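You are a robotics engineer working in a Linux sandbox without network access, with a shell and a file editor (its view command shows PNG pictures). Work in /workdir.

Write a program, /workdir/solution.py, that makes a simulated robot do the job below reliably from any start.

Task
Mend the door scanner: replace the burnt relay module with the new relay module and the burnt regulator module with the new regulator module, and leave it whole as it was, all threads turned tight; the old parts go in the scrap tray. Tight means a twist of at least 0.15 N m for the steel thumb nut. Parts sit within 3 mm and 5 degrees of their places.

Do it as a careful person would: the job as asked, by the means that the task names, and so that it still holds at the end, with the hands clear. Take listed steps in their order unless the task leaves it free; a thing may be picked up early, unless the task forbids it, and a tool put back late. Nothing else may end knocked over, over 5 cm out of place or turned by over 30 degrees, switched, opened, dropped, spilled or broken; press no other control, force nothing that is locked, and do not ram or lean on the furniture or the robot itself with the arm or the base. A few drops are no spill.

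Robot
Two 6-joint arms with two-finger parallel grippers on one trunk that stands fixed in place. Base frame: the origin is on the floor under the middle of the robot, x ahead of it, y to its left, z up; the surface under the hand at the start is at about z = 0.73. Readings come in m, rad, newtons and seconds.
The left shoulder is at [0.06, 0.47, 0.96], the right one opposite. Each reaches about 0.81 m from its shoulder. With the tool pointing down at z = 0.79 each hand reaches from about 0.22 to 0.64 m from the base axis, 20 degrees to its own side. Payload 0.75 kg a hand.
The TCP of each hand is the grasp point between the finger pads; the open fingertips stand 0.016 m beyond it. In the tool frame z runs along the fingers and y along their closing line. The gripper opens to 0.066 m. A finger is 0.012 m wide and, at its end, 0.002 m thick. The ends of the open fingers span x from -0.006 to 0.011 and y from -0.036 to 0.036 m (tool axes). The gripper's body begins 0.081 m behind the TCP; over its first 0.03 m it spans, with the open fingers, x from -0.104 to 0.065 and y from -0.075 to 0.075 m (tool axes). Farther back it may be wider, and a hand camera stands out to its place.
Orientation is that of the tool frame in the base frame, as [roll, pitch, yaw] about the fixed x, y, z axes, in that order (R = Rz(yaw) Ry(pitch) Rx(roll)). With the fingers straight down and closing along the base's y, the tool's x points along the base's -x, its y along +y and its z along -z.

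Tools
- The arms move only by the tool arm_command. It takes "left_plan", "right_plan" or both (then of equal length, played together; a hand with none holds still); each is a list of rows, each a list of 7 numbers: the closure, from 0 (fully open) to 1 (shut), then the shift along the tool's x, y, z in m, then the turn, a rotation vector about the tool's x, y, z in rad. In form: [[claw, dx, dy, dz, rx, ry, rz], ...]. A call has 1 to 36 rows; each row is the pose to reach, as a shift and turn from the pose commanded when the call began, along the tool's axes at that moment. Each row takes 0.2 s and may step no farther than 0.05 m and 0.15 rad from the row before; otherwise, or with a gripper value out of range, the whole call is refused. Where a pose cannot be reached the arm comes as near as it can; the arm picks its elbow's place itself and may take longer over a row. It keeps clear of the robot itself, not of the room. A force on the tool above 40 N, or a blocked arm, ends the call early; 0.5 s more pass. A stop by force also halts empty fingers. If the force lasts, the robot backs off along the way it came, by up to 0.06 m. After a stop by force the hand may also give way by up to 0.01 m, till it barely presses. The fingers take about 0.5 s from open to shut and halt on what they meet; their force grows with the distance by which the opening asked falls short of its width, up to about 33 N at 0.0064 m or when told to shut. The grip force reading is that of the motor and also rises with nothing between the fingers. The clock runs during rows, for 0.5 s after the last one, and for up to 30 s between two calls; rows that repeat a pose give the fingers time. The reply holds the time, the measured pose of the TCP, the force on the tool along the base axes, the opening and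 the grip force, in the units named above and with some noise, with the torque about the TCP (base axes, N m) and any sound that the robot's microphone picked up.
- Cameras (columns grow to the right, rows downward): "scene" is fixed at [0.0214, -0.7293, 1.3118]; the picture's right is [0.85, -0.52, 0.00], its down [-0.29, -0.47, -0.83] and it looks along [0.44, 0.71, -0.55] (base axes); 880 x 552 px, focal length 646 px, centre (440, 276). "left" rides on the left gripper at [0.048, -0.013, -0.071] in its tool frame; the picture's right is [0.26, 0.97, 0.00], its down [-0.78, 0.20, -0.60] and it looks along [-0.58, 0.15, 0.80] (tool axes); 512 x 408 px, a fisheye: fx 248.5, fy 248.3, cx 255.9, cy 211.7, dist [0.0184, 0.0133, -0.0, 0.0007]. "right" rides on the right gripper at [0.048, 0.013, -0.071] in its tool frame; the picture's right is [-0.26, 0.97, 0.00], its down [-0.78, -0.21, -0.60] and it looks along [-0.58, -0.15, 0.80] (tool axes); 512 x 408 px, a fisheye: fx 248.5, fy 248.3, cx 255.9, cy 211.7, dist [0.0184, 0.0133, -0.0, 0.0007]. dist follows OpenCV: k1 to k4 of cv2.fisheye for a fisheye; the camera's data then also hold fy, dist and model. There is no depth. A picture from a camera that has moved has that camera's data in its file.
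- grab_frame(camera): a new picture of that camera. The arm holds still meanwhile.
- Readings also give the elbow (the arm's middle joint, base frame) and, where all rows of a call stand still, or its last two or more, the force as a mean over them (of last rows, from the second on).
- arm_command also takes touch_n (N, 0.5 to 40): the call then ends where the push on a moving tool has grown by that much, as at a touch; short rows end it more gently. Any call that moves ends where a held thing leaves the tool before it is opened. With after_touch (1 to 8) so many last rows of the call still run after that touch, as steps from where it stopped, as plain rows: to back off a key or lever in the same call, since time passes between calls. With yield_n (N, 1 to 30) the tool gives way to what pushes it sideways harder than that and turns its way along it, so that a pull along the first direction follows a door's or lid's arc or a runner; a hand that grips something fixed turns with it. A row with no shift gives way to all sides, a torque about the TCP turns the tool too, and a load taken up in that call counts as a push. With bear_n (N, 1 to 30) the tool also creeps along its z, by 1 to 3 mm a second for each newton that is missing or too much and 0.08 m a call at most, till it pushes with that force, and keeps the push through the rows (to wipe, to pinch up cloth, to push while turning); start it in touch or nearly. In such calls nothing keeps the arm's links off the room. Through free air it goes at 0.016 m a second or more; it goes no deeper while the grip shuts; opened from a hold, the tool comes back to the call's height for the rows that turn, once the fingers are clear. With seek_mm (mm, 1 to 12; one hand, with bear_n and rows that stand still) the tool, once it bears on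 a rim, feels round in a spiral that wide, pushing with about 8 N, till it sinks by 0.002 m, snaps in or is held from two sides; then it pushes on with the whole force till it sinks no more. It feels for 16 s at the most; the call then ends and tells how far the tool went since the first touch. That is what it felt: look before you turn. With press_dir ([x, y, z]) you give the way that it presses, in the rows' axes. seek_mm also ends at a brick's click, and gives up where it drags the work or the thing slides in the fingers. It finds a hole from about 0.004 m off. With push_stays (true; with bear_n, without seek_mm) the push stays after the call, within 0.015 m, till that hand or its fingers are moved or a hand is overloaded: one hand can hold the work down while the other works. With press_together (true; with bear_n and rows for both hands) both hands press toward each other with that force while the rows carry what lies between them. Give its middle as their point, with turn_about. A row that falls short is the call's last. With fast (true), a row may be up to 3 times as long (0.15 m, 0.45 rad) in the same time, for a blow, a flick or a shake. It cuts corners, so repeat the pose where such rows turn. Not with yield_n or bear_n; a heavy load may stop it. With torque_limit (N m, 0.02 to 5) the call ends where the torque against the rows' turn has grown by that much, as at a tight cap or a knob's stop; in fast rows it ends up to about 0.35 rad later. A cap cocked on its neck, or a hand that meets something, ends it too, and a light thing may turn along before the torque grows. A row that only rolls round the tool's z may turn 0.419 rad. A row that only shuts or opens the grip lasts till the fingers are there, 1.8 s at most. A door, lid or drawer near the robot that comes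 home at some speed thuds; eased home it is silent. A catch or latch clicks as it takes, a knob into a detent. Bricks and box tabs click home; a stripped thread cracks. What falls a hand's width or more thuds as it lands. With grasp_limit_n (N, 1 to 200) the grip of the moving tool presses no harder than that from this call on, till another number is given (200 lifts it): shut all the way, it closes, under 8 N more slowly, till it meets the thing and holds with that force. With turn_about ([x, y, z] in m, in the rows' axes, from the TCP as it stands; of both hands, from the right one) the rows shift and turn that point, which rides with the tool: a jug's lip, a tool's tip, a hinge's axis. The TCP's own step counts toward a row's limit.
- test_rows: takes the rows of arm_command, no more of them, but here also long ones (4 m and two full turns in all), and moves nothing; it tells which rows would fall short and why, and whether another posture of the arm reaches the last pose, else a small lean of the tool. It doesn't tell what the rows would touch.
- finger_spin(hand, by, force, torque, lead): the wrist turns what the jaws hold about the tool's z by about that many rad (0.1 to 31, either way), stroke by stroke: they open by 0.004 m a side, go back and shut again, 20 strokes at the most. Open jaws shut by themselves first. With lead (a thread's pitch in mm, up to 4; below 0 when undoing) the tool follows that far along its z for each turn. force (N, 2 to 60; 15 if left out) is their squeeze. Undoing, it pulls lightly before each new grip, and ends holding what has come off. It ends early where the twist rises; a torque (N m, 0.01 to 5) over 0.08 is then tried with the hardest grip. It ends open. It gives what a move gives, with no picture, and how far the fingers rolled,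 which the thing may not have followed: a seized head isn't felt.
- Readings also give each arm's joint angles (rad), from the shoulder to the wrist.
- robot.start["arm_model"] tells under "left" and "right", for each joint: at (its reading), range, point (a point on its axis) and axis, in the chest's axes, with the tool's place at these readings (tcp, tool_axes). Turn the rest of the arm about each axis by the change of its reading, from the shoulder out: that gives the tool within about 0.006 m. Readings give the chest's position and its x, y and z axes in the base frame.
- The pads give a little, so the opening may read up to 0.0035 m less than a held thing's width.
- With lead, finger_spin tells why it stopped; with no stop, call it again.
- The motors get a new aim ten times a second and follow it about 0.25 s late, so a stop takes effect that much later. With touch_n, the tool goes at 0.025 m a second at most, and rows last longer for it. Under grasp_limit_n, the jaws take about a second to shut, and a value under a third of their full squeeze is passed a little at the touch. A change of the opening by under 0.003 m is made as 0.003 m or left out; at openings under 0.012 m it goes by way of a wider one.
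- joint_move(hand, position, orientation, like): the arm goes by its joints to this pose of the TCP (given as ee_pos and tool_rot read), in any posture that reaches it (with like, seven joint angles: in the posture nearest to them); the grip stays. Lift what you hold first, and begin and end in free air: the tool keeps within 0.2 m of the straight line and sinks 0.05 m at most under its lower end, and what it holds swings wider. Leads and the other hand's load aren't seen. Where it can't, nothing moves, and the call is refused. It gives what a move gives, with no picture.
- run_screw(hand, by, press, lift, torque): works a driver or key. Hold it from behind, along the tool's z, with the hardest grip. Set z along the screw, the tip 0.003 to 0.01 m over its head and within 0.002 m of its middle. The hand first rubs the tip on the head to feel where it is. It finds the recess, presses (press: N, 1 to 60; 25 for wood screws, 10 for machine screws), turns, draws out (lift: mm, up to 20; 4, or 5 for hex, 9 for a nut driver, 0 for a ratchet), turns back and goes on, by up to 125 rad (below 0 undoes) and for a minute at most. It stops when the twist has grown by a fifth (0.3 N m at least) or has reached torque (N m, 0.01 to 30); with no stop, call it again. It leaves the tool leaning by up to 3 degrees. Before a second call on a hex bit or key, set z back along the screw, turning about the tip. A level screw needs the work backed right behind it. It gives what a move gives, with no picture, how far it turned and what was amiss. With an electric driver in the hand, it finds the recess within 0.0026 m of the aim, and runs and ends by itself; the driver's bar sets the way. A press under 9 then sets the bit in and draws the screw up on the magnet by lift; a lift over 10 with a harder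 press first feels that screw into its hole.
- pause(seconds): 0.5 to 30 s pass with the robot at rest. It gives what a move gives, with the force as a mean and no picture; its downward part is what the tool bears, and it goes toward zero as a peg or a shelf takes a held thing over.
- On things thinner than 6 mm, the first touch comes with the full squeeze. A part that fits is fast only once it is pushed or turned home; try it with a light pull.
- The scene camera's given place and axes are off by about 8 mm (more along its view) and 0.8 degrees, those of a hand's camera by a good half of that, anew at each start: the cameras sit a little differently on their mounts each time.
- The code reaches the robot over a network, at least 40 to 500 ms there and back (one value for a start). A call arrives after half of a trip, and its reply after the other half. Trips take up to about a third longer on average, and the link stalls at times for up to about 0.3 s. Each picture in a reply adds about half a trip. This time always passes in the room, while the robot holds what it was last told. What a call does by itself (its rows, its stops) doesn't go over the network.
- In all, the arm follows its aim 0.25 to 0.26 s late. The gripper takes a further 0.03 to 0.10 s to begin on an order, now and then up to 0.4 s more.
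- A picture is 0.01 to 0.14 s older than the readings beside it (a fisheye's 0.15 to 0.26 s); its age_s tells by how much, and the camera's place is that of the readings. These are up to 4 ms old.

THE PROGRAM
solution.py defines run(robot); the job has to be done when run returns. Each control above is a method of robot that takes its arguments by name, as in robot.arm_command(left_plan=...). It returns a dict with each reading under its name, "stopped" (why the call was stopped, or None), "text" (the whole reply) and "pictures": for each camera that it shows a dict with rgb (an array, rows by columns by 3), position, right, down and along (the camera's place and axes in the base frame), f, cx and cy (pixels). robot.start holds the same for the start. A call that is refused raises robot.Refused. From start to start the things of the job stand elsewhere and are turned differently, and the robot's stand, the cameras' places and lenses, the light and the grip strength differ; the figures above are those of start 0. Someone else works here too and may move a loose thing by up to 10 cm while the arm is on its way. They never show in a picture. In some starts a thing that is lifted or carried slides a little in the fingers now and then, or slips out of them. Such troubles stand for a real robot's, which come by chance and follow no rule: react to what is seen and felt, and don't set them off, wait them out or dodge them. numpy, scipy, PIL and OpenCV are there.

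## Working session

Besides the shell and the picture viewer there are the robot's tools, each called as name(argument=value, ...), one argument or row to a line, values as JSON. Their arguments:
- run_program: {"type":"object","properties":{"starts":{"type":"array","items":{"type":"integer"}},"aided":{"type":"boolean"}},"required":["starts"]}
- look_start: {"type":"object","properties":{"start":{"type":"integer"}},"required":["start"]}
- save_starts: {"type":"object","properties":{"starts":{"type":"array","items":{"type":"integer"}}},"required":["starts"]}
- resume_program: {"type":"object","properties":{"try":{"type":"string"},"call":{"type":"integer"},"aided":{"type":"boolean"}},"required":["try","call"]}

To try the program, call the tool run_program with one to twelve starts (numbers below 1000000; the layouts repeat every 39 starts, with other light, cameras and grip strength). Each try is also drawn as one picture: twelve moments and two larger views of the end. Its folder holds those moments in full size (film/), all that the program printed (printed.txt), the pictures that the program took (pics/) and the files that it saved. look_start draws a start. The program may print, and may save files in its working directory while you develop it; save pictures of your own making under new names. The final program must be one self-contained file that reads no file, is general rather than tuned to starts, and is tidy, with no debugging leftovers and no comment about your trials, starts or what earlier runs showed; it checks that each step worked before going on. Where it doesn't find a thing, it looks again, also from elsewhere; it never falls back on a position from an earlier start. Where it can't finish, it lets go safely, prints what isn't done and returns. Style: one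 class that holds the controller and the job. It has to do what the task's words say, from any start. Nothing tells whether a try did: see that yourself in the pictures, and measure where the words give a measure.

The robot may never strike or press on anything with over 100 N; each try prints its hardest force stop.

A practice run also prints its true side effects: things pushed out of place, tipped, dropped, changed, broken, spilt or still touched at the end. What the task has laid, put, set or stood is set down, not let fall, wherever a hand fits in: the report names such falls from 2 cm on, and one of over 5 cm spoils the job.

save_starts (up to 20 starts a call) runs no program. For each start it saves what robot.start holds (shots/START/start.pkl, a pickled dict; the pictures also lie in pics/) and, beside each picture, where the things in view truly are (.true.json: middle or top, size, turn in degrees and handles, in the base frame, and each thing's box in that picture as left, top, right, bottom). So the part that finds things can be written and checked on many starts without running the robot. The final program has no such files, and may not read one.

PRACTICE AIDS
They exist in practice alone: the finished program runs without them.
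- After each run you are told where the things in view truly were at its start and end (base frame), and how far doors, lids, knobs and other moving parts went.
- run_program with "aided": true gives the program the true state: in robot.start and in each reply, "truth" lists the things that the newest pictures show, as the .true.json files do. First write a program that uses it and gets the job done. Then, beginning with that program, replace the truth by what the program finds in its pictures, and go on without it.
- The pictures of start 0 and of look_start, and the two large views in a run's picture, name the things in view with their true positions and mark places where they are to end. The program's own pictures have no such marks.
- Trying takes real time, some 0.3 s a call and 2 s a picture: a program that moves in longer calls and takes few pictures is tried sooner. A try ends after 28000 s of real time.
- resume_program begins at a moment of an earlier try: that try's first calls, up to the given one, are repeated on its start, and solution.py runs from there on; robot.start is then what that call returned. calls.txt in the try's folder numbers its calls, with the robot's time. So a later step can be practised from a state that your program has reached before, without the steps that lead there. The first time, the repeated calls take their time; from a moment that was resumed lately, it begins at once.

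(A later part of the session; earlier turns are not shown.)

```bash
cd /workdir && cat src/2_arm.py
```

```text
# The arms

JOINTS = [0, 1, 3, 4, 5, 6]
TIPS = frame((0.0033, 0, 0.0163))
WRIST = np.array([-0.0033, 0, -0.2163])
OPEN = 0.066
MOUNTS = {"left": frame((0.0447, -0.0128, -0.0871), turn((-0.544, -0.4188, 1.2642))),
          "right": frame((0.0447, 0.0128, -0.0871), turn((-0.4485, -0.5824, 1.7594)))}
FINGER_EDGES = MM * np.array([[(2.7, 0.1, 0.1), (-2.9, 0, -0.1)], [(-6, 0.3, -3.2), (-24.5, 5.4, -55.2)],
                              [(13.1, 18, -39.4), (5.5, 2.8, -2.6)]])
FINGER_HULLS = [
    MM * np.array([(5.7, 0, 0.7), (5.7, 2, 0.7), (-5.3, 0, 0.7), (-28, 6, -66), (16, 23, -51), (16, 4, -51)]),
    MM * np.array([(x, y, z) for x, z in ((15, -40), (22, -49), (21, -62), (7, -94), (-27, -94), (-27, -66))
                   for y in (3, 30)])]
# The fronts of the gripper's rail, of the box that stands out on one side and of the camera on the other
BODY_FACES = [MM * np.array(list(product(xs, (-y, y), [z])))
              for xs, y, z in (((-32, 32), 75, -95), ((-105, -32), 25, -105), ((25, 62), 35, -69))]
# An arm's errors: its stand (6), its joints' zeros (6), their sag (4) and its camera's mount (6)
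ERROR_SPREAD = np.array([0.01] * 3 + [0.004, 0.004, 0.05] + [0.02] * 3 + [0.04] * 3 + [0.02] * 4
                        + [0.004, 0.003, 0.005] + [0.005] * 3)
WOBBLE = np.array([0.0004] * 3 + [0.003] * 3)
# By joint: N m for each rad of lag, the lag that friction causes, how much that varies, and the range kept in hand
STIFFNESS = np.array([80, 330, 230, 50, 100, 10])
SLACK = np.array([0.002, 0.014, 0.006, 0.002, 0.004, 0.004])
JERK = np.array([0.001, 0.002, 0.004, 0.002, 0.003, 0.003])
RESERVE = np.array([0.05, 0.05, 0.05, 0.05, 0.05, 0.15])


def forward(arm, angles):
    """The hand's pose at these joint angles, and its Jacobian."""
    motion, axes, points = np.eye(4), [], []
    for axis, point, axes_turned in zip(arm.axes, arm.points, turn(arm.axes * (angles - arm.rest)[:, None])):
        axes.append(motion[:3, :3] @ axis)
        points.append(apply(motion, point))
        motion = motion @ frame(point - axes_turned @ point, axes_turned)
    pose = motion @ arm.tips
    return pose, np.c_[np.cross(axes, pose[:3, 3] - points), axes].T


def stretch(arm, pose):
    """The way from the shoulder to the wrist."""
    return apply(pose, WRIST) - arm.points[1]


def solve(arm, goal, angles):
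    """Joint angles near the given ones that bring the hand nearest to a goal."""
    way = stretch(arm, goal)
    goal = moved(goal, unit(way) * min(0, 0.597 - np.linalg.norm(way)))
    for _ in range(40):
        pose, slope = forward(arm, angles)
        step = np.linalg.solve(slope.T @ slope + 1e-5 * np.eye(6), slope.T @ difference(goal, pose))
        angles = angles + step * min(1, 0.4 / (np.abs(step).max() + 1e-12))
        angles[2] = max(angles[2], 0.22)
        if np.abs(step).max() < 1e-5:
            break
    return angles


def true_pose(arm, angles, errors):
    """Where the hand truly is at these joint readings, given the arm's errors."""
    pose, slope = forward(arm, angles)
    lever = slope[2] + np.cross(slope[3:].T, -0.116 * pose[:3, 2])[:, 2]
    sag = np.r_[0, errors[12:16] * lever[1:5], 0]
    return nudge(errors[:6], np.array([0.45, 0, 0.78])) @ forward(arm, angles + errors[6:12] + sag)[0]


def mount(hand, errors):
    return moved(MOUNTS[hand.name], errors[16:19], errors[19:22])


def camera_at(view, errors):
    return true_pose(view.hand.arm, view.angles, errors) @ mount(view.hand, errors)


def camera_pose(picture):
    axes = np.array([picture["right"], picture["down"], picture["along"]]).T
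    return frame(picture["position"], Rotation.from_matrix(axes).as_matrix())


def finger_edges(view, pose, width):
    """The fingers' outline, as a function of their motion."""
    points, tangents = [], []
    for side in (1, -1):
        for (first, last), count in zip(FINGER_EDGES * [1, side, 1] + [0, side * width / 2, 0], (5, 22, 18)):
            points.append(np.linspace(first, last, count))
            tangents.append(np.tile(side * unit(first - last), (count, 1)))
    points, tangents = np.vstack(points), np.vstack(tangents)
    along = pixels_of(view, apply(pose, points + MM * tangents)) - pixels_of(view, apply(pose, points))
    change = np.tile(tone([130, 135, 140]) - tone([45, 45, 45]), (len(points), 1))
    return lambda motion: SimpleNamespace(points=apply(motion @ pose, points), normals=unit(along[:, ::-1] * [1, -1]),
                                          change=change, weights=np.ones(len(points)))


@cache
def hand_points(*widths):
    """Points all over the hand, with its fingers at each of these widths."""
    finger = np.vstack([struts(FINGER_HULLS[0], 13), struts(FINGER_HULLS[1][::2] + [0, 0.027, 0], 3)])
    return np.vstack([(finger + [0, width / 2, 0]) * [1, side, 1] for width, side in product(widths, (1, -1))]
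                     + [struts(face, 12) for face in BODY_FACES])


def crowding(pose, widths, bodies):
    """How far a hand must back off from a pose to be clear of bodies, with its fingers at each of these widths."""
    return max(0, overlap(apply(pose, hand_points(*widths)), -pose[:3, 2], bodies, 0.0013))


def strain(arm, poses):
    """How badly these poses suit an arm: without end if they are too far, too near or bend the wrist too much."""
    wrists = poses[..., :3, :3] @ WRIST + poses[..., :3, 3]
    ways = wrists - arm.points[1]
    reach, room = np.linalg.norm(ways, axis=-1), np.linalg.norm([ways[..., :2], wrists[..., :2]], axis=-1).min(0)
    forearm = np.arcsin(ways[..., 2] / reach) - np.arccos(np.minimum(reach / 0.606, 1))
    bend = ((poses[..., :3, 2] * unit(ways * [1, 1, 0])).sum(-1) + 1j * poses[..., 2, 2]) * np.exp(-1j * forearm)
    cost = 10 * np.maximum(reach - 0.565, 0) + 0.02 * (poses[..., :3, 0] * unit(ways)).sum(-1)
    possible = (reach < 0.582) & (room > 0.22) & (bend.imag < 0.05) & (np.abs(bend.real - 0.23) < 0.73)
    return np.where(possible, cost, np.inf)


def grasps_of(pinches, lean):
    """Cost, width and pose of each way to put the fingers on these pinches, leaning by up to so much."""
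    leans = 0.08 * np.arange(-round(lean / 0.08), round(lean / 0.08) + 1)
    turns = [frame(axes=turn(flip * UP) @ turn((0, by, 0))) for flip, by in product((0, np.pi), leans)]
    return [(0.3 * (each is not pinches[0]), each.width, each.pose @ turned @ each.depth)
            for each, turned in product(pinches, turns)]


@cache
def landings(name):
    """Costs and poses in which a part can be let go, upright first: the more tilted and the taller, the worse."""
    solids = PARTS[name]["solids"]
    tilts = product(np.arange(0.08, 2.5, 0.08), np.arange(8) * np.pi / 4)
    poses = np.array([np.eye(4)] + [lying(solids, turn(yaw * UP) @ (tilt, 0, 0)) for tilt, yaw in tilts])
    heights = np.array([bounds([(solids, pose)])[1][2] for pose in poses])
    return 3 * np.arccos(poses[:, 2, 2]) + 40 * np.maximum(heights - heights[0], 0), poses


def landing(name, width, grasp):
    """Cost and pose of the best way for a part in this grasp to come down on the board before the hand does."""
    costs, poses = landings(name)
    heights = (poses @ grasp)[:, 2]
    clear = (heights[:, :3] @ hand_points(width + 0.02).T).min(1) + heights[:, 3] > -0.0005
    costs = np.where(clear & (heights[:, 2] < -np.cos(STEEPEST)), costs, np.inf)
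    return costs.min(), poses[costs.argmin()]


# The parts, in mm. pinches: the pairs of faces by which the fingers can take a part, the usual one first; seat: its
# place on the back plate; mouth: how far over its seat it first meets its studs or sockets; keyed: its ends differ.

def part(solids, pinches=(), seat=(0, 0, 0), mouth=0, weight=0, keyed=False):
    return dict(solids=np.array(solids, float), pinches=pinches, seat=frame(MM * np.array(seat)), mouth=MM * mouth,
                weight=weight, keyed=keyed)


def pinch(middle, width, twist, depth=5):
    return SimpleNamespace(pose=frame(MM * np.array(middle), turn(twist) @ DOWN), width=MM * width,
                           depth=frame(MM * depth * UP))


ACROSS, ALONG, EDGEWAYS = (0, 0, np.pi / 2), (0, 0, 0), (np.pi / 2, 0, 0)


def module(solids, top, across, along, y):
    pinches = [top, pinch((0, 0, 8.8), along, ALONG), pinch((0, 0, 8.8), across, ACROSS)]
    return part(solids, pinches, (0, y, 10), 7.8, keyed=True)


def relay(board, cube, weight, *stains):
    return module([block(0, 0, 26, 48, 8, 9.6, board, weight), block(2, 0, 15.6, 20, 9.6, 23.8, cube, weight), *stains,
                   block(0, 18.5, 8.1, 5.6, 0, 8, BLACK, weight), block(0, -18.5, 13.2, 5.6, 0, 8, BLACK, weight)],
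                  pinch((2, 0, 18), 15.6, ACROSS), 26, 48, 28)


def regulator(board, sink, can, weight):
    return module([block(0, 0, 24, 42, 8, 9.6, board, weight), block(2, 3, 15, 18, 9.6, 24, sink, -0.3 * weight),
                   disc(3.1, -13, 7.5, 9.6, 20.5, can, 0.5 * weight), block(0, 15.5, 15.7, 5.6, 0, 8, BLACK, weight),
                   block(0, -15.5, 5.6, 5.6, 0, 8, BLACK, weight)], pinch((2, 3, 18), 15, ACROSS), 24, 42, -29)


def holes(colour, *levels):
    return [disc(0, y, 6.5, z, z + 0.1, colour, 2) for z in levels for y in (-66, 66)]


def thumb_nut(y):
    return part([disc(0, 0, 23.3, 4.3, 14, STEEL, -0.5), disc(0, 0, 12, 0, 4.3, STEEL, -0.3)]
                + [disc(0, 0, 6.45, z, z + 0.1, (60, 60, 60), 2) for z in (14, -0.1)],
                [pinch((0, 0, 9), 23.3, yaw * UP) for yaw in np.arange(4) * np.pi / 4], (0, y, 60), 11)


BLACK, CHARRED, STEEL, RED, ORANGE = (25, 25, 25), (60, 58, 58), (150, 150, 155), (190, 45, 45), (220, 110, 30)
SOCKETS = ((46.5, 12.3), (9.5, 17), (-13.5, 19.9), (-44.5, 9.5))
PARTS = {
    "scanner": part([block(0, 0, 76, 196, 0, 6, (160, 170, 190)), block(0, 0, 46, 114, 6, 9.6, (20, 100, 60))]
                    + [disc(0, y, 5.2, 6, 71, STEEL, -0.3) for y in (-66, 66)]
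                    + [block(0, y, across, 9, 9.6, 17.5, (45, 45, 48)) for y, across in SOCKETS],
                    [pinch((0, 0, 43), 58, ACROSS)], weight=6.4),
    "burnt relay": relay((100, 75, 72), CHARRED, 0.3, block(1, 0, 22, 32, 9.6, 9.7, CHARRED, 0)),
    "burnt regulator": regulator((85, 75, 55), (35, 35, 35), CHARRED, 0.3),
    "new relay": relay((170, 30, 35), (45, 75, 190), 1),
    "new regulator": regulator((200, 165, 40), STEEL, (70, 70, 130), 1),
    "clamp": part([block(0, 0, 18, 148, 29, 33, ORANGE), block(0, 0, 15, 90, 33, 39, ORANGE, 0.5)]
                  + [disc(0, y, 12, 0, 29, ORANGE, 0.5) for y in (-66, 66)] + holes((60, 25, 9), 33, -0.1),
                  [pinch((0, 0, 33), 18, ACROSS)] + [pinch((0, y, 9), 12, ALONG) for y in (-66, 66)], (0, 0, 6), 65),
    "coil board": part([block(0, 0, 44, 152, 7, 9, (35, 60, 160)), block(0, 0, 14, 24, 9, 14.2, (175, 175, 160))]
                       + [disc(0, y, 12, 0, 7, (190, 190, 190), 0.5) for y in (-66, 66)] + holes((40, 40, 40), 9, -0.1),
                       [pinch((0, 0, 13.5), 14, ACROSS), pinch((0, 0, 13.5), 24, ALONG), pinch((0, 0, 8), 44, ACROSS)]
                       + [pinch((0, y, 2), 12, ALONG) for y in (-66, 66)], (0, 0, 39), 32),
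    "cover": part([block(0, 0, 58, 170, 0, 54, (215, 215, 205)), block(0, 0, 44, 90, 54, 54.1, (35, 60, 100)),
                   block(0, 0, 46, 158, -0.1, 0, (140, 138, 125), 0)] + holes((40, 40, 40), 54),
                  [pinch((0, 0, 27), 58, ACROSS, -12), pinch((0, 0, 27), 54, EDGEWAYS, -19)], (0, 0, 6), 13.7),
    "left nut": thumb_nut(66),
    "right nut": thumb_nut(-66),
    "scrap tray": part([block(0, 0, 94, 144, 0, 4, RED, 0.3)] + [block(x, 0, 3, 150, 0, 28, RED) for x in (-48.5, 48.5)]
                       + [block(0, y, 100, 3, 0, 28, RED) for y in (-73.5, 73.5)]),
}
# The board round the scanner's place with the table under it, and the leaflet that leans behind it
SURROUNDINGS = [(np.array([block(-12, 0, 325, 800, -11, 0), block(0, 0, 2000, 2000, -200, -11)]), np.eye(4)),
                (np.array([block(0, 0, 20, 600, 0, 330)]), frame((0.165, 0, -0.011), turn((0, 0.61, 0))))]
STACK = ("cover", "coil board", "clamp")
NUT_GRASP = frame((0, 0, 4 * MM), DOWN)
PITCH = 1 * MM
THREAD = 6 * MM
TIGHT = 0.15


# The work

# Where things are looked for; where parts may be laid, as seen from the scanner; how far ahead both arms work well
AREA = np.array([[0.15, -0.55], [0.66, 0.55]])
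BOARD = np.array([[-0.165, -0.39], [0.135, 0.39]])
WORK_X = 0.375
# How a thing may be off, in shift and turn: on the board (for each m of shift), in the fingers and after a fall
FLAT = np.array([1, 1, 0, 0, 0, 12.0])
IN_HAND = np.array([0.002, 0.0004, 0.0015, 0.012, 0.04, 0.012])
ANYHOW = np.array([0.01, 0.01, 0.01, 0.15, 0.15, 0.15])
# How well a picture has to match: a thing where it is expected, a lost thing, and the scanner or tray from above
SURE, LIKELY, PLAIN = 0.35, 0.45, 0.55
# How a fallen part may lie, the likeliest ways first, and how high over the board
RESTS = [(0, 0, 0), (0, 1.65, 0), (0, np.pi, 0), (0, 0.8, 0), (0, 2.4, 0), (0.5, 0, 0), (1.3, 0, 0), (2.4, 0, 0)]
LEVELS = [0, 0.03, 0.06]
# The most that the wrist rolls, and that the hand leans at the scanner and in setting a fallen part down
ROLL, LEAN, STEEPEST = 2.8, 0.48, 1.15
# The room kept over things on the way, the width under which the fingers are empty, and their squeeze in N
MARGIN = 0.012
EMPTY = 0.006
FIRM, LIGHT = 200, 14
```

```bash
cd /workdir && cat src/3_ctl.py
```

```text
class Mender:
    """The controller and the job. A step that goes wrong raises RuntimeError and is tried again with free hands."""

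    def __init__(self, robot):
        self.robot = robot
        self.doubt = np.zeros((0, 0))
        self.hands = [self.new_hand(name) for name in ("left", "right")]
        self.things = {name: self.new_thing(name) for name in PARTS}
        self.scanner, self.tray = self.things["scanner"], self.things["scrap tray"]
        for thing in self.things.values():
            if thing.mouth and not thing.name.startswith("new"):
                thing.parent, thing.lost = self.scanner, False
        self.board = self.work_place = None
        self.fixtures, self.traces, self.sounds, self.setbacks = [], [], "", 0
        self.random = np.random.default_rng(0)
        self.read(robot.start)
        for hand in self.hands:
            hand.command = hand.reading
            hand.skew = (camera_pose(robot.start["pictures"][hand.name]) - hand.reading @ MOUNTS[hand.name])[:3, 3]

    # What is known: the errors of both arms and the pose of each thing on what carries it

    def new_state(self, spread):
        self.doubt = block_diag(self.doubt, np.diag(spread ** 2))
        return slice(len(self.doubt) - len(spread), len(self.doubt))

    def new_hand(self, name):
        start = self.robot.start
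        model, chest = start["arm_model"][name], frame(start["chest position"], np.array(start["chest axes"]).T)
        tool = frame(model["tcp"], Rotation.from_matrix(np.array(model["tool_axes"]).T).as_matrix())
        points = apply(chest, np.array(model["point"])[JOINTS])
        side = np.sign(points[0, 1])
        signs = np.array([-side, 1, 1, -side, 1, -side])
        axes = signs[:, None] * unit(np.array(model["axis"])[JOINTS] @ chest[:3, :3].T)
        arm = SimpleNamespace(rest=signs * np.array(model["at"])[JOINTS], points=points, axes=axes, signs=signs,
                              tips=chest @ tool @ TIPS, limits=np.array(model["range"])[JOINTS].T)
        return SimpleNamespace(name=name, arm=arm, side=side, parent=None, opening=OPEN, resting=False, refuge=None,
                               errors=np.zeros(22), at=self.new_state(ERROR_SPREAD), lag=np.c_[np.zeros(6), SLACK],
                               lag_doubt=np.array([np.diag([1, 0.1]) * (slack + 0.003) ** 2 for slack in SLACK]))

    def new_thing(self, name):
        return SimpleNamespace(name=name, local=PARTS[name]["seat"], parent=None, home=None, lost=True,
                               at=self.new_state(np.zeros(6)), **PARTS[name])

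    def pose(self, item):
        if item is None:
            return np.eye(4)
        if hasattr(item, "arm"):
            return true_pose(item.arm, item.angles, item.errors)
        return self.pose(item.parent) @ item.local

    def rides(self, thing, carrier):
        return thing is carrier or (thing is not None and self.rides(thing.parent, carrier))

    def bodies(self, carrier, pose=None):
        """The bodies of all that rides on a carrier, where it is or if it had this pose."""
        motion = np.eye(4) if pose is None else pose @ inverse(self.pose(carrier))
        return [(each.solids, motion @ self.pose(each)) for each in self.things.values() if self.rides(each, carrier)]

    def others(self, carrier):
        return [(each.solids, self.pose(each)) for each in self.things.values()
                if not (each.lost or getattr(each.parent, "lost", False) or self.rides(each, carrier))]

    def box(self, thing):
        return bounds(self.bodies(thing))

    def held(self, hand):
        return next((thing for thing in self.things.values() if thing.parent is hand), None)

    def load(self, hand):
        return getattr(self.held(hand), "weight", 0)

    def loose(self):
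        return [thing for thing in self.things.values() if thing.mouth and thing.parent is None and not thing.lost]

    def loosen(self, thing, spread, pivot=None):
        """Allow for a thing having shifted and turned by so much along and about its carrier's axes."""
        root = np.diag(spread) if pivot is None else carried(thing.local[:3, 3] - pivot) @ np.diag(spread)
        self.doubt[thing.at, thing.at] += root @ root.T

    def attach(self, thing, parent, local, spread=np.zeros(6), pivot=None):
        thing.parent, thing.local = parent, local
        self.doubt[thing.at], self.doubt[:, thing.at] = 0, 0
        self.loosen(thing, spread, pivot)

    def lose(self, thing):
        self.attach(thing, None, self.pose(thing))
        self.traces.append(middle_of(self.bodies(thing)))
        thing.lost = True

    def beliefs(self):
        return self.doubt.copy(), [(each, vars(each).copy()) for each in [*self.hands, *self.things.values()]]

    def believe(self, doubt, items):
        self.doubt = doubt.copy()
        for each, state in items:
            vars(each).update(state)

    def sway(self, item, pivot, pose_at=None):
        """How an item is nudged about a pivot by each of the filter's states."""
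        if item is None:
            return np.zeros((6, len(self.doubt)))
        slope = self.sway(item.parent, pivot)
        if hasattr(item, "arm"):
            pose_at = pose_at or (lambda errors: true_pose(item.arm, item.angles, errors))
            pose = pose_at(item.errors)
            own = np.array([difference(pose_at(item.errors + step), pose) for step in 1e-5 * np.eye(22)]).T / 1e-5
        else:
            pose, own = self.pose(item), np.kron(np.eye(2), self.pose(item.parent)[:3, :3])
        slope[:, item.at] += carried(pivot - pose[:3, 3]) @ own
        return slope

    def read(self, reply):
        self.sounds += reply.get("heard", "")
        for hand in self.hands:
            place, angles, joints, hand.width, hand.torque = (reply[f"{hand.name}_{key}"] for key in (
                "ee_pos", "tool_rot", "joint angles", "width", "wrist_torque"))
            reading = frame(place, Rotation.from_euler("xyz", angles).as_matrix()) @ TIPS
            hand.here = dict(hand=hand.name, position=place, orientation=angles, like=joints)
            self.note(hand, reading, hand.arm.signs * np.array(joints)[JOINTS])
        return reply

    @staticmethod
    def note(hand, reading, angles):
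        """Take the joint angles that agree best with both the joints' and the tool's readings."""
        pose, slope = forward(hand.arm, angles)
        weighted = slope.T * [100, 100, 100, 2, 2, 2]
        hand.angles = angles + np.linalg.solve(weighted @ slope + 0.3 * np.eye(6), weighted @ difference(reading, pose))
        hand.reading = reading

    # Seeing

    def view_of(self, hand, picture):
        self.note(hand, moved(camera_pose(picture), -hand.skew) @ inverse(MOUNTS[hand.name]), hand.angles)
        rgb = picture["rgb"].astype(np.float32)
        clear = np.pad(np.ones((len(rgb) - 8, rgb.shape[1] - 8), np.uint8), 4)
        rows, columns = np.indices(clear.shape)
        clear[np.hypot(columns - picture["cx"], rows - picture["cy"]) > 1.09 * picture["f"]] = 0
        for side, hull in product((1, -1), FINGER_HULLS):
            corners = apply(inverse(mount(hand, hand.errors)), (hull + [0, hand.width / 2, 0]) * [1, side, 1])
            dense = np.linspace(corners[:, None], corners[None], 6).reshape(-1, 3)
            shape = cv2.convexHull(project(picture, dense).round().astype(np.int32))
            cv2.fillConvexPoly(clear, shape, 0)
            cv2.polylines(clear, [shape], True, 0, 5)
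        view = SimpleNamespace(hand=hand, angles=hand.angles, rgb=rgb, tones=tone(rgb), lens=picture, clear=clear)
        view.pose = camera_at(view, hand.errors)
        return view

    def look(self, hand):
        return self.view_of(hand, self.robot.grab_frame(camera=hand.name)["pictures"][hand.name])

    def learn(self, view, item, model, least, guess=None):
        """Fit the edges of what rides on an item to the view and correct all that this tells of.

        Returns the share of the edges found; if that is too small, nothing is corrected and 0 is returned.
        """
        hand, pivot = view.hand, self.pose(item)[:3, 3]
        slope = self.sway(item, pivot) - self.sway(hand, pivot, lambda errors: camera_at(view, errors))
        lever = pivot - true_pose(hand.arm, view.angles, hand.errors)[:3, 3]
        wobble = carried(lever) * WOBBLE * (0.2 if self.rides(item, hand) else 1)
        spread = slope @ self.doubt @ slope.T + wobble @ wobble.T
        view.pose = camera_at(view, hand.errors)
        motion, share, left = fit(view, model, pivot, np.linalg.cholesky(spread), guess)
        if (share or 0) < least:
            return 0
        gain = self.doubt @ slope.T @ np.linalg.inv(spread)
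        step = gain @ np.r_[apply(motion, pivot) - pivot, turn_of(motion)]
        self.doubt = self.doubt - gain @ (spread - left) @ gain.T
        for each in self.hands:
            each.errors = each.errors + step[each.at]
        for each in self.things.values():
            each.local = moved(each.local, *np.split(step[each.at], 2))
        view.pose = camera_at(view, hand.errors)
        return share

    def see_fingers(self, view):
        self.learn(view, view.hand, finger_edges(view, self.pose(view.hand), view.hand.width), 0.6)

    def see(self, view, thing, least=SURE, guess=None):
        """How well the view shows a thing about where it should be."""
        return self.learn(view, thing, edges_of(view, self.bodies(thing), self.others(thing)), least, guess)

    def match(self, view, thing, pose, spread):
        """How well the view shows a thing near a pose, by its edges and its colours, and the pose in which it does."""
        bodies, others = self.bodies(thing, pose), self.others(thing)
        motion, share, _ = fit(view, edges_of(view, bodies, others), middle_of(bodies), np.diag(spread))
        if share is None:
            return 0, pose
        return (share + resemblance(view, self.bodies(thing, motion @ pose), others)) / 2, motion @ pose

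    def misfit(self, thing, pose):
        """How far a part in this pose would be from resting on something: without end if it were in another."""
        own, others = self.bodies(thing, pose), self.others(thing)
        points = skeleton(own)
        if overlap(np.r_[points.mean(0)[:2], points[:, 2].max() - 0.003][None], UP, others) > 0:
            return np.inf
        sunk = overlap(points, UP, self.fixtures)
        return max(0, sunk, -max(sunk, overlap(points, UP, others), overlap(skeleton(others), -UP, own)))

    def guesses(self, view, thing, place, within, rests):
        """Scores and poses in which the view may show a thing within some way of a place, the best first."""
        size, last, spots = np.linalg.norm(bounds([(thing.solids, np.eye(4))])[1][:2]), self.pose(thing), []
        area = np.clip(place[:2] + np.array([[-1], [1]]) * (within + size), *AREA)
        for rest, level in product(*((rests, LEVELS) if thing.mouth else (rests[:1], LEVELS[:1]))):
            lie = lying(thing.solids, rest)
            spots += [(score, pose @ lie) for score, pose in look_alikes(view, self.bodies(thing, lie), area, level, 3)]
        poses = [pose for _, pose in sorted(spots, key=first_of, reverse=True)]
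        if thing.mouth:
            seat = self.pose(self.scanner) @ thing.seat
            resting = (pose for pose in poses if self.misfit(thing, pose) < 0.02)
            poses = [*islice(resting, 8), last, seat, raised(seat, thing.mouth)]
        spread = [size / 8, size / 8, 0.008, *[0.15 if thing.mouth else 0.05] * 2, 0.12]
        found = []
        for pose in poses:
            turned = sorted([pose, pose @ frame(axes=turn(np.pi * UP))], key=lambda each: -each[:3, 1] @ last[:3, 1])
            found += [self.match(view, thing, each, spread) for each in turned[:1 + thing.keyed]]
        found = [(score, pose) for score, pose in found if not thing.mouth or self.misfit(thing, pose) < 0.02]
        return sorted(found, key=first_of, reverse=True)

    # Moving

    def angles_for(self, hand, goal, angles):
        """The joint readings, near the given ones, at which the hand truly has this pose."""
        for _ in range(2):
            told = forward(hand.arm, angles)[0]
            angles = solve(hand.arm, goal @ inverse(true_pose(hand.arm, angles, hand.errors)) @ told, angles)
        return angles

    def posture(self, hand, goal):
        """The joint readings for a goal anywhere in reach, with the elbow up and the wrist's roll in its range."""
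        way = stretch(hand.arm, goal)
        angles = np.array([np.arctan2(way[1], way[0]), 0.5, 1.3, 0, 1.3, 0])
        angles[5] = yaw_of(forward(hand.arm, angles)[0][:3, :3].T @ goal[:3, :3])
        angles = self.angles_for(hand, goal, angles)
        angles[5] = (angles[5] + np.pi) % (2 * np.pi) - np.pi
        return angles

    def reaches(self, hand, pose):
        """Whether a hand gets to a pose along its fingers, clear of the robot and of the ends of its joints' ranges."""
        near, there = (self.posture(hand, each) for each in (backed(pose, 0.06), backed(pose, -0.005)))
        low, high = hand.arm.limits
        if strain(hand.arm, pose) == np.inf or np.any(np.minimum([near, there] - low, high - [near, there]) < RESERVE):
            return False
        commands = [forward(hand.arm, angles)[0] for angles in [*np.linspace(hand.angles, near, 9), there]]
        return "fall short" not in self.robot.test_rows(**self.rows_for(hand, commands))["text"]

    def upright(self, hand, point, roll):
        """The pose that points straight down at a point with the wrist at this roll."""
        pose = frame(point, DOWN)
        return moved(pose, np.zeros(3), (self.posture(hand, pose)[5] - roll) * UP)

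    @staticmethod
    def rows_for(hand, commands):
        """The rows for these commanded poses, with rotation vectors that don't flip over at half a turn."""
        rows, last = [], np.zeros(3)
        for command in commands:
            step = TIPS @ inverse(hand.command) @ command @ inverse(TIPS)
            twist = turn_of(step)
            last = twist - 2 * np.pi * unit(twist) * (twist @ last < -np.pi)
            rows.append(np.r_[1 - hand.opening / OPEN, step[:3, 3], last].tolist())
        return {f"{hand.name}_plan": rows}

    def send(self, hand, commands, **options):
        """Run the hand through these commanded poses, a row each."""
        reply = self.read(self.robot.arm_command(**self.rows_for(hand, commands), **options))
        short = "out of reach" in reply["text"]
        hand.command, hand.resting = hand.reading if reply["stopped"] or short else commands[-1], False
        if self.held(hand) and hand.width < EMPTY:
            raise RuntimeError(f"the {self.held(hand).name} has slipped out of the fingers")
        if short:
            raise RuntimeError(f"the {hand.name} hand fell short")
        if reply["stopped"] and "torque_limit" not in options:
            raise RuntimeError(f"the {hand.name} hand was stopped: {reply['stopped']}")
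        return reply

    def follow(self, hand, path, free=True, lift=0, **options):
        """Lead the joints through these angles, each commanded ahead by as much as friction and a load hold it back.

        In free air, where the joints come to rest shows how much that is.
        """
        start, last, ways, commands = hand.angles, hand.angles, np.zeros(6), []
        lift += self.load(hand)
        for angles in path:
            moves = np.abs(angles - last) > 0.4 * JERK
            ways, last = np.where(moves, np.sign(angles - last), ways), np.where(moves, angles, last)
            aim = angles + hand.lag[:, 0] + hand.lag[:, 1] * ways + lift * forward(hand.arm, angles)[1][2] / STIFFNESS
            aim = np.clip(aim, *hand.arm.limits)
            commands.append(forward(hand.arm, aim)[0])
        calls = int(max(len(path) / 36, np.abs(path[-1] - start).sum() / 2.9)) + 1
        for rows in np.array_split(np.array(commands), calls):
            reply = self.send(hand, rows, fast=True, **options)
            if reply["stopped"]:
                return reply
        for joint in np.flatnonzero(ways * (free and not lift)):
            row, doubt = np.array([1, ways[joint]]), hand.lag_doubt[joint]
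            doubt += np.diag([0.1 + 4 * np.linalg.norm(last[:5] - start[:5]), 0.02]) * JERK[joint] ** 2
            gain = doubt @ row / (row @ doubt @ row + JERK[joint] ** 2)
            surprise = np.clip(aim[joint] - hand.angles[joint] - row @ hand.lag[joint], -0.02, 0.02)
            hand.lag[joint] = np.clip(hand.lag[joint] + gain * surprise, (-0.04, 0), (0.04, 0.02))
            doubt -= np.outer(gain, row @ doubt)
        return reply

    def line(self, hand, goal, pace=0.025, sweep=0.28):
        """Joint angles along a straight line of the fingertips, the hand turning as the joints would turn it."""
        first, last, start = hand.angles, self.posture(hand, goal), self.pose(hand)[:3, 3]
        count = int(max(np.linalg.norm(goal[:3, 3] - start) / pace, np.linalg.norm(last - first) / sweep)) + 1
        path = []
        for share in np.r_[np.arange(1, count) / count, 1 - 0.3 / count, 1]:
            angles = first + share * (last - first)
            axes = true_pose(hand.arm, angles, hand.errors)[:3, :3]
            path.append(self.angles_for(hand, frame(start + share * (goal[:3, 3] - start), axes), angles))
        return path + path[-1:]

    def go(self, hand, goal, pace=0.025, sweep=0.28, **options):
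        return self.follow(hand, self.line(hand, goal, pace, sweep), **options)

    def settle(self, hand, goal, near=0.0007, point=np.zeros(3)):
        """Bring a point of the hand to where it would be at the goal, with the least motion of the joints.

        The joints stick and slip, so after some corrections less and less is asked.
        """
        goal, tolerance = goal @ frame(point), near * np.array([1, 1, 1.6, 20, 20, 10])
        if np.linalg.norm(difference(goal, self.pose(hand) @ frame(point)) / tolerance) > 6:
            self.go(hand, goal @ frame(-point), pace=0.015)
        for count in range(11):
            pose = self.pose(hand)
            miss = difference(goal, pose @ frame(point)) / tolerance
            if np.linalg.norm(miss) < max(1.2, 0.5 * count - 1.3):
                return
            slope = carried(pose[:3, :3] @ point) @ forward(hand.arm, hand.angles)[1] / tolerance[:, None]
            step = np.linalg.solve(slope.T @ slope + np.diag(0.02 / JERK ** 2), slope.T @ miss)
            self.follow(hand, [hand.angles + step] * 2)
        if np.linalg.norm(goal[:3, 3] - apply(self.pose(hand), point)) > 0.005:
            raise RuntimeError(f"something is in the way of the {hand.name} hand")

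    def sink(self, hand, depth):
        """Lower the hand by its shoulder alone, so that no other joint's lag can lead it astray."""
        step = np.eye(6)[1] * depth / -forward(hand.arm, hand.angles)[1][2, 1]
        self.follow(hand, [hand.angles + share * step for share in (0.3, 0.65, 1, 1)], free=False)

    def grip(self, hand, opening, squeeze=FIRM):
        hand.opening = min(opening, OPEN)
        self.send(hand, [hand.command] * 2, grasp_limit_n=squeeze)

    def travel(self, hand, goal):
        """Bring the hand and its load to a goal, or as near over it as keeps them above all things on the way."""
        start = self.pose(hand)
        poses = [start] + [true_pose(hand.arm, angles, hand.errors) for angles in self.line(hand, goal)[:-1]]
        own = np.vstack([hand_points(max(hand.width, hand.opening)), skeleton(self.bodies(hand, np.eye(4)))])
        points = np.vstack([apply(raised(pose, -pose[2, 3]), own) for pose in poses])
        level = overlap(points, UP, self.others(hand) + self.fixtures, MARGIN)
        if level > start[2, 3] + 2 * MM:
            self.go(hand, raised(start, level - start[2, 3]), pace=0.01 if self.held(hand) else 0.02)
        self.go(hand, raised(goal, max(0, level - goal[2, 3])), pace=0.01 if self.load(hand) else 0.025)

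    def rest(self, hand):
        if not hand.resting:
            self.travel(hand, frame((0.33, 0.3 * hand.side, BOARD_TOP + 0.17), DOWN))
            hand.resting = True

    def reset_command(self, hand):
        """Command a hand in free air to where it is: after a stop, what it was last told is known only roughly."""
        command = hand.reading
        self.read(self.robot.joint_move(**hand.here))
        hand.command = command

    def other_hand(self, hand):
        return self.hands[hand is self.hands[0]]

    def make_way_for(self, hand):
        self.rest(self.other_hand(hand))
```

```bash
cd /workdir && sed -n 1,330p src/4_job.py
```

```text
    # Finding things

    def hand_near(self, place):
        return min(self.hands, key=lambda hand: np.linalg.norm(place[:2] - hand.arm.points[1, :2]))

    def look_over(self, hand, place, height, roll):
        """Look from this height over a place on the board, or from as near to it as the hand gets."""
        shoulder = hand.arm.points[1]
        way = np.r_[max(place[0], 0.27), place[1], shoulder[2]] - shoulder
        reach = np.sqrt(0.575 ** 2 - (BOARD_TOP + height - WRIST[2] - shoulder[2]) ** 2)
        point = standing(shoulder + unit(way) * np.clip(np.linalg.norm(way), 0.25, reach), 0, BOARD_TOP + height)[:3, 3]
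        self.make_way_for(hand)
        hand.opening = OPEN
        self.travel(hand, self.upright(hand, point, roll))
        view = self.look(hand)
        self.see_fingers(view)
        return view

    def find(self, view, thing):
        """Look for a lost thing round about under a view, and then more closely where it seems to be."""
        score, pose = self.best_guess(view, thing)
        if score > LIKELY and thing.mouth:
            self.inspect(thing, pose)
        elif score > LIKELY:
            self.locate(self.look_over(self.hand_near(pose[:3, 3]), pose[:3, 3], 0.15, 0), thing)

    def best_guess(self, view, thing):
        return max(self.guesses(view, thing, view.pose[:3, 3], 0.2, RESTS[:3]), key=first_of, default=(0, None))

    def locate(self, view, thing):
        """Whether a view from over the scanner or the tray shows it plainly; if so, its pose is taken from there."""
        score, pose = self.best_guess(view, thing)
        if score < PLAIN:
            return False
        if thing.lost:
            ray = pose[:3, 3] - view.pose[:3, 3]
            on_board = pose[:3, 3] + ray * (BOARD_TOP - pose[2, 3]) / ray[2]
            self.attach(thing, None, standing(on_board, yaw_of(pose)), 0.015 * FLAT)
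        seen = self.see(view, thing, guess=pose @ inverse(self.pose(thing))) > 0
        thing.lost &= not seen
        return seen

    def inspect(self, thing, pose):
        """Look closely from two sides at where a part seems to lie, and settle whether and how it does."""
        low, high = bounds(self.bodies(thing, pose))
        place, height = (low + high) / 2, high[2] - BOARD_TOP + 0.03 + 0.25 * np.linalg.norm(high - low)
        rolls = self.random.uniform(-1, 1) + np.array([-1.2, 1.2])
        views = [self.look_over(self.hand_near(place), place, height, roll) for roll in rolls]
        before, trials = self.beliefs(), []
        for view, other in (views, views[::-1]):
            for _, guess in self.guesses(view, thing, place, 0.015, RESTS)[:4]:
                self.attach(thing, None, guess, ANYHOW)
                scores = [self.see(view, thing, 0.2, np.eye(4)), self.see(other, thing, 0.2)]
                scores += [resemblance(each, self.bodies(thing), self.others(thing)) for each in views]
                score = np.average(scores, weights=(2, 2, 1, 1)) - 10 * self.misfit(thing, self.pose(thing))
                trials.append((score, self.beliefs()))
                self.believe(*before)
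        score, beliefs = max(trials, key=first_of, default=(0, None))
        if score > LIKELY:
            self.believe(*beliefs)
            thing.lost = False
            self.see_home(thing)

    def see_home(self, thing):
        """Note if a part has come to lie where it belongs: a burnt module in the tray, a nut on its own stud."""
        on_scanner = inverse(self.pose(self.scanner) @ thing.seat) @ self.pose(thing)
        in_tray = inverse(self.pose(self.tray)) @ self.pose(thing)
        on_stud = tilt_of(on_scanner) < 0.2 and np.all(np.abs(on_scanner[:3, 3]) < (0.003, 0.003, 0.009))
        if thing.name.startswith("burnt") and np.all(np.abs(bounds([(thing.solids, in_tray)])) < (0.053, 0.078, 0.045)):
            self.attach(thing, self.tray, in_tray)
        elif thing.name.endswith("nut") and on_stud:
            self.attach(thing, self.scanner, raised(thing.seat, THREAD))

    def seek(self, things):
        """Look for those of these things that are lost, first where they last were and then all over the board."""
        sweep = [(x, side * y) for x, y in ((0.38, 0.16), (0.36, 0.34), (0.5, 0.2), (0.28, 0.1)) for side in (1, -1)]
        looks = [*product(self.traces, (0, 2, -2)), *((np.array(place), roll) for roll in (0, 2) for place in sweep)]
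        if self.setbacks > 2:
            self.random.shuffle(looks)
        while lost := [thing for thing in things if thing.lost]:
            if not looks:
                raise RuntimeError(f"can't find the {' or the '.join(thing.name for thing in lost)}")
            place, roll = looks.pop(0)
            view = self.look_over(self.hand_near(place), place, 0.17, roll)
            for thing in lost:
                self.find(view, thing)
        self.traces = []

    def survey(self):
        """Find the scanner and the tray, and choose a work place that both arms reach."""
        for hand in self.hands:
            self.see_fingers(self.look(hand))
            self.rest(hand)
        self.seek([self.scanner, self.tray])
        near = self.hand_near(self.pose(self.scanner)[:3, 3])
        for hand in (near, self.other_hand(near)):
            self.calibrate(hand)
        self.board = self.pose(self.scanner)
        self.fixtures = [(solids, self.board @ pose) for solids, pose in SURROUNDINGS]
        self.work_place = standing((max(WORK_X, self.board[0, 3] + BOARD[0, 0] + 0.03), 0))

    def calibrate(self, hand):
        """Learn an arm's errors by looking at the scanner from three sides."""
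        seen = 0
        for height, roll in ((0.15, 0), (0.13, 1.5), (0.13, -1.5), (0.17, 0.7), (0.17, -0.7)):
            view = self.look_over(hand, self.pose(self.scanner)[:3, 3], height, roll)
            seen += (seen and self.see(view, self.scanner) > 0) or self.locate(view, self.scanner)
            if seen == 3:
                return
        if not seen:
            raise RuntimeError(f"the {hand.name} camera doesn't make out the scanner")

    def confirm(self, view, thing):
        """Make sure that a thing is where it should be, allowing for a small shift."""
        carrier = thing.parent or thing
        for shift, least in ((0.001, SURE), (0.006, 0.5)):
            self.loosen(carrier, shift * FLAT)
            if self.see(view, carrier, least):
                return
        self.lose(carrier)
        raise RuntimeError(f"the {carrier.name} isn't where it was")

    def check_on(self, hand, thing):
        self.confirm(self.look_over(hand, self.pose(thing)[:3, 3], 0.13, 0), thing)

    def patrol(self):
        """Look whether the loose parts still lie where they did."""
        for hand in self.hands:
            things = [thing for thing in self.loose() if self.hand_near(self.pose(thing)[:3, 3]) is hand]
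            if things:
                self.rest(hand)
                view = self.look(hand)
            for thing in things:
                model = edges_of(view, self.bodies(thing), self.others(thing))
                share = fit(view, model, self.pose(thing)[:3, 3], np.diag(0.002 * FLAT + 0.002))[1]
                if share is not None and share < 0.25:
                    self.lose(thing)

    def scanner_is_down(self, hand):
        spread = [0.003, 0.003, 0.003, 0.05, 0.05, 0.04]
        score, pose = self.match(self.look(hand), self.scanner, self.pose(self.scanner), spread)
        return score > SURE and apply(pose, [(0, -0.066, 0), (0, 0.066, 0)])[:, 2].max() < BOARD_TOP + 0.005

    # Planning

    def way_of_scanner(self):
        """Boxes round the scanner on its way from where it is to the work place."""
        way = difference(self.work_place, self.pose(self.scanner))
        return [bounds(self.bodies(self.scanner, moved(self.pose(self.scanner), share * way[:3], share * way[3:])))
                for share in np.linspace(0, 1, 6)]

    def hand_for(self, nut):
        return self.hand_near(apply(self.work_place, nut.seat[:3, 3]))

    def spaces(self, solids, yaw, hands, taken):
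        """Poses all over the board for solids, the cheapest first, with their cost, which grows as room gets short."""
        grid = np.array(list(product(*(np.arange(first, last, 0.005) for first, last in BOARD.T), [0])))
        places = apply(self.board, grid)
        low, high = bounds([(solids, standing((0, 0), yaw, 0))])
        box = places + low, places + high
        room = [gap_between(box, other) - 0.025 - 0.35 * max(high[2], other[1][2] - BOARD_TOP) for other in taken]
        reach = np.min([np.linalg.norm((places - hand.arm.points[1])[:, :2], axis=1) for hand in hands], 0)
        room += [0.565 - reach, reach - 0.26, *((grid + low)[:, :2] - BOARD[0]).T, *(BOARD[1] - (grid + high)[:, :2]).T]
        if high[2] > 0.045:
            room.append(gap_between(box, apply(self.work_place, [(-0.04, -0.27, 0), (0.04, 0.27, 0)])))
        room = np.min(room, 0)
        ways = np.linalg.norm(places - self.work_place[:3, 3], axis=1)
        costs = ways - 2 * np.minimum(room, 0.01) - 50 * np.minimum(room, 0)
        costs[room < -0.02] = np.inf
        while costs.min() < np.inf:
            best = costs.argmin()
            yield costs[best], standing(places[best], yaw)
            costs[np.linalg.norm(places - places[best], axis=1) < 0.05] = np.inf

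    def free_places(self, thing):
        """Costs and poses of other places on the board for a part; a nut leaves the best ones to the larger parts."""
        taken = [self.box(each) for each in [*self.loose(), self.tray] if each is not thing] + self.way_of_scanner()
        hands, askew, places = self.hands, 0.5 * (thing.solids[0, 5] > 0.04), []
        if thing.name.endswith("nut"):
            for each in (self.things[name] for name in STACK if self.things[name].parent is self.scanner):
                best = islice(self.spaces(each.solids, 0, hands, taken), 1)
                taken += [bounds([(each.solids, pose)]) for _, pose in best]
            hands = [self.hand_for(thing)]
        for yaw in np.arange(-3, 5) * np.pi / 4:
            for cost, pose in self.spaces(thing.solids, yaw, hands, taken):
                same = np.linalg.norm((pose - self.pose(thing))[:3, 3]) < 0.03
                places.append((cost + 0.05 * abs(yaw) + askew * abs(np.sin(yaw)) + 0.5 * same, pose))
        return places

    def plan(self, thing, goals, hands, grasps):
        """The best way to take a thing for one of these goals, each with its cost, or None if there is none.

        Where the hand would come down before the thing does, the goal is tipped: the thing is righted as far as may be.
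        After setbacks the costs are shuffled a little, so that the same way isn't tried again and again.
        """
        for hand in self.hands:
            self.rest(hand)
        here, others, options = self.pose(thing), self.others(thing) + self.fixtures, []
        for number, (cost, width, grasp) in enumerate(grasps):
            lean = np.pi - tilt_of(here @ grasp)
            if lean < 1 and goals:
                drawback, lie = landing(thing.name, width, grasp)
                ends = np.array([goal for _, goal in goals]) @ lie
                cost += lean + drawback + 0.2 * max(self.setbacks - 1, 0) * self.random.random()
                for hand in hands:
                    costs = cost + strain(hand.arm, here @ grasp) + strain(hand.arm, ends @ grasp)
                    options += [(each + price, number, hand, end)
                                for each, (price, _), end in zip(costs, goals, ends) if each < np.inf]

        @cache
        def fitted(number):
            _, width, grasp = grasps[number]
            for opening in np.minimum(width + np.array([0.02, 0.01]), OPEN):
                back = crowding(here @ grasp, (opening + 0.005, width + 0.004), others + self.bodies(thing))
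                if back < 0.006:
                    return SimpleNamespace(grasp=backed(grasp, back), width=width, opening=opening)

        @cache
        def at_hand(number, side):
            return fitted(number) and self.reaches(self.hands[side], here @ fitted(number).grasp)

        fit_options = (each for each in sorted(options, key=first_of) if at_hand(each[1], each[2] is self.hands[1]))
        for _, number, hand, goal in islice(fit_options, 600):
            poses = [goal @ fitted(number).grasp]
            if tilt_of(goal) > 0.6 and abs(poses[0][2, 1]) < 0.5:
                poses.append(moved(poses[0], 0.01 * UP, np.pi * UP))
            widths = [fitted(number).width + 0.02]
            if all(crowding(pose, widths, others) < 0.002 and self.reaches(hand, pose) for pose in poses):
                return SimpleNamespace(hand=hand, goal=goal, **vars(fitted(number)))
        return None

    # Handling

    def pick(self, thing, plan):
        hand = plan.hand
        hand.opening = plan.opening
        self.travel(hand, backed(self.pose(thing) @ plan.grasp, 0.05))
        self.confirm(self.look(hand), thing)
        self.settle(hand, backed(self.pose(thing) @ plan.grasp, 0.028), near=0.002)
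        self.confirm(self.look(hand), thing)
        self.settle(hand, backed(self.pose(thing) @ plan.grasp, 0.003), near=0.001)
        self.settle(hand, self.pose(thing) @ plan.grasp)
        self.grip(hand, 0)
        if not -0.005 < hand.width - plan.width < 0.003:
            self.lose(thing.parent or thing)
            raise RuntimeError(f"the fingers missed the {thing.name}")

    def take(self, hand, thing, grasp, goal):
        """Note that a hand holds a thing, and where it can set it down if anything goes wrong."""
        hand.refuge = goal if thing.parent else self.pose(thing)
        if thing.home is None:
            thing.home = self.pose(thing)
        self.attach(thing, hand, inverse(grasp), IN_HAND, np.zeros(3))

    def fetch(self, thing, plan):
        self.make_way_for(plan.hand)
        self.pick(thing, plan)
        self.take(plan.hand, thing, plan.grasp, plan.goal)

    def see_held(self, view, thing):
        """Measure how a thing sits in the fingers, allowing for it having slid."""
        for slide in (0.3, 4):
            self.loosen(thing, slide * IN_HAND * [1, 0.2, 1, 0.2, 1, 0.2], np.zeros(3))
            if self.see(view, thing):
                return

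    def release(self, hand, thing, parent, local):
        self.attach(thing, parent, local, (0.002 if parent is None else 0.0004) * FLAT)
        self.follow(hand, [hand.angles] * 2, free=False)
        self.grip(hand, hand.width + 0.018)
        self.go(hand, backed(self.pose(hand), 0.035), pace=0.01)

    def set_down(self, hand, thing, place):
        """Carry a held thing to a place, lower it till it stands, let go and look how it has come to lie."""
        self.travel(hand, place @ inverse(thing.local))
        self.see_held(self.look(hand), thing)
        self.settle(hand, raised(place, 0.002) @ inverse(thing.local), near=0.0035 if thing.weight else 0.0015)
        self.sink(hand, self.pose(thing)[2, 3] - place[2, 3] + 0.0005)
        pose = self.pose(thing)
        if tilt_of(place) < 0.05:
            self.release(hand, thing, None, standing(pose[:3, 3], yaw_of(pose), place[2, 3]))
            self.see_home(thing)
            if thing.parent is None:
                self.confirm(self.look(hand), thing)
        else:
            self.release(hand, thing, None, pose)
            self.rest(hand)
            self.lose(thing)
            self.seek([thing])

    def move(self, thing, plan):
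        self.fetch(thing, plan)
        self.set_down(plan.hand, thing, plan.goal)

    def put_aside(self, thing):
        """Move a part to a free place or, if no hand gets at it, move what lies next to it."""
        gaps = [(gap_between(self.box(thing), self.box(each)), each) for each in self.loose() if each is not thing]
        for each in [thing] + [each for gap, each in sorted(gaps, key=first_of) if gap < 0.06]:
            plan = self.plan(each, self.free_places(each), self.hands, grasps_of(each.pinches, np.pi))
            if plan:
                return self.move(each, plan)
        if thing.parent is None:
            self.lose(thing)
        raise RuntimeError(f"no hand gets at the {thing.name}")

    def plan_or_shift(self, thing, goals, hands, grasps):
        """Plan how to take a loose part for one of these poses, first moving it or its neighbours if that is needed."""
        for _ in range(3):
            plan = self.plan(thing, [(0, goal) for goal in goals], hands, grasps)
            if plan:
                return plan
            self.put_aside(thing)
            self.tidy()
        raise RuntimeError(f"no hand can bring the {thing.name} to its place")

    def untidy(self, thing):
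        """Whether a part that is still needed lies askew, against another or in the scanner's way."""
        own = self.box(thing)
        gaps = [gap_between(own, self.box(each)) for each in [*self.loose(), self.tray] if each is not thing]
        gaps += [gap_between(own, box) - 0.018 for box in self.way_of_scanner()[1:]]
        return not thing.name.startswith("burnt") and (tilt_of(self.pose(thing)) > 0.17 or min(gaps) < 0)

    def tidy(self):
        """Find all lost things, and put the untidy ones aside from the top down."""
        for _ in range(6):
            self.seek(self.things.values())
            things = [thing for thing in self.loose() if self.untidy(thing)]
            if not things:
                return
            self.put_aside(max(things, key=lambda thing: self.box(thing)[1][2]))
```

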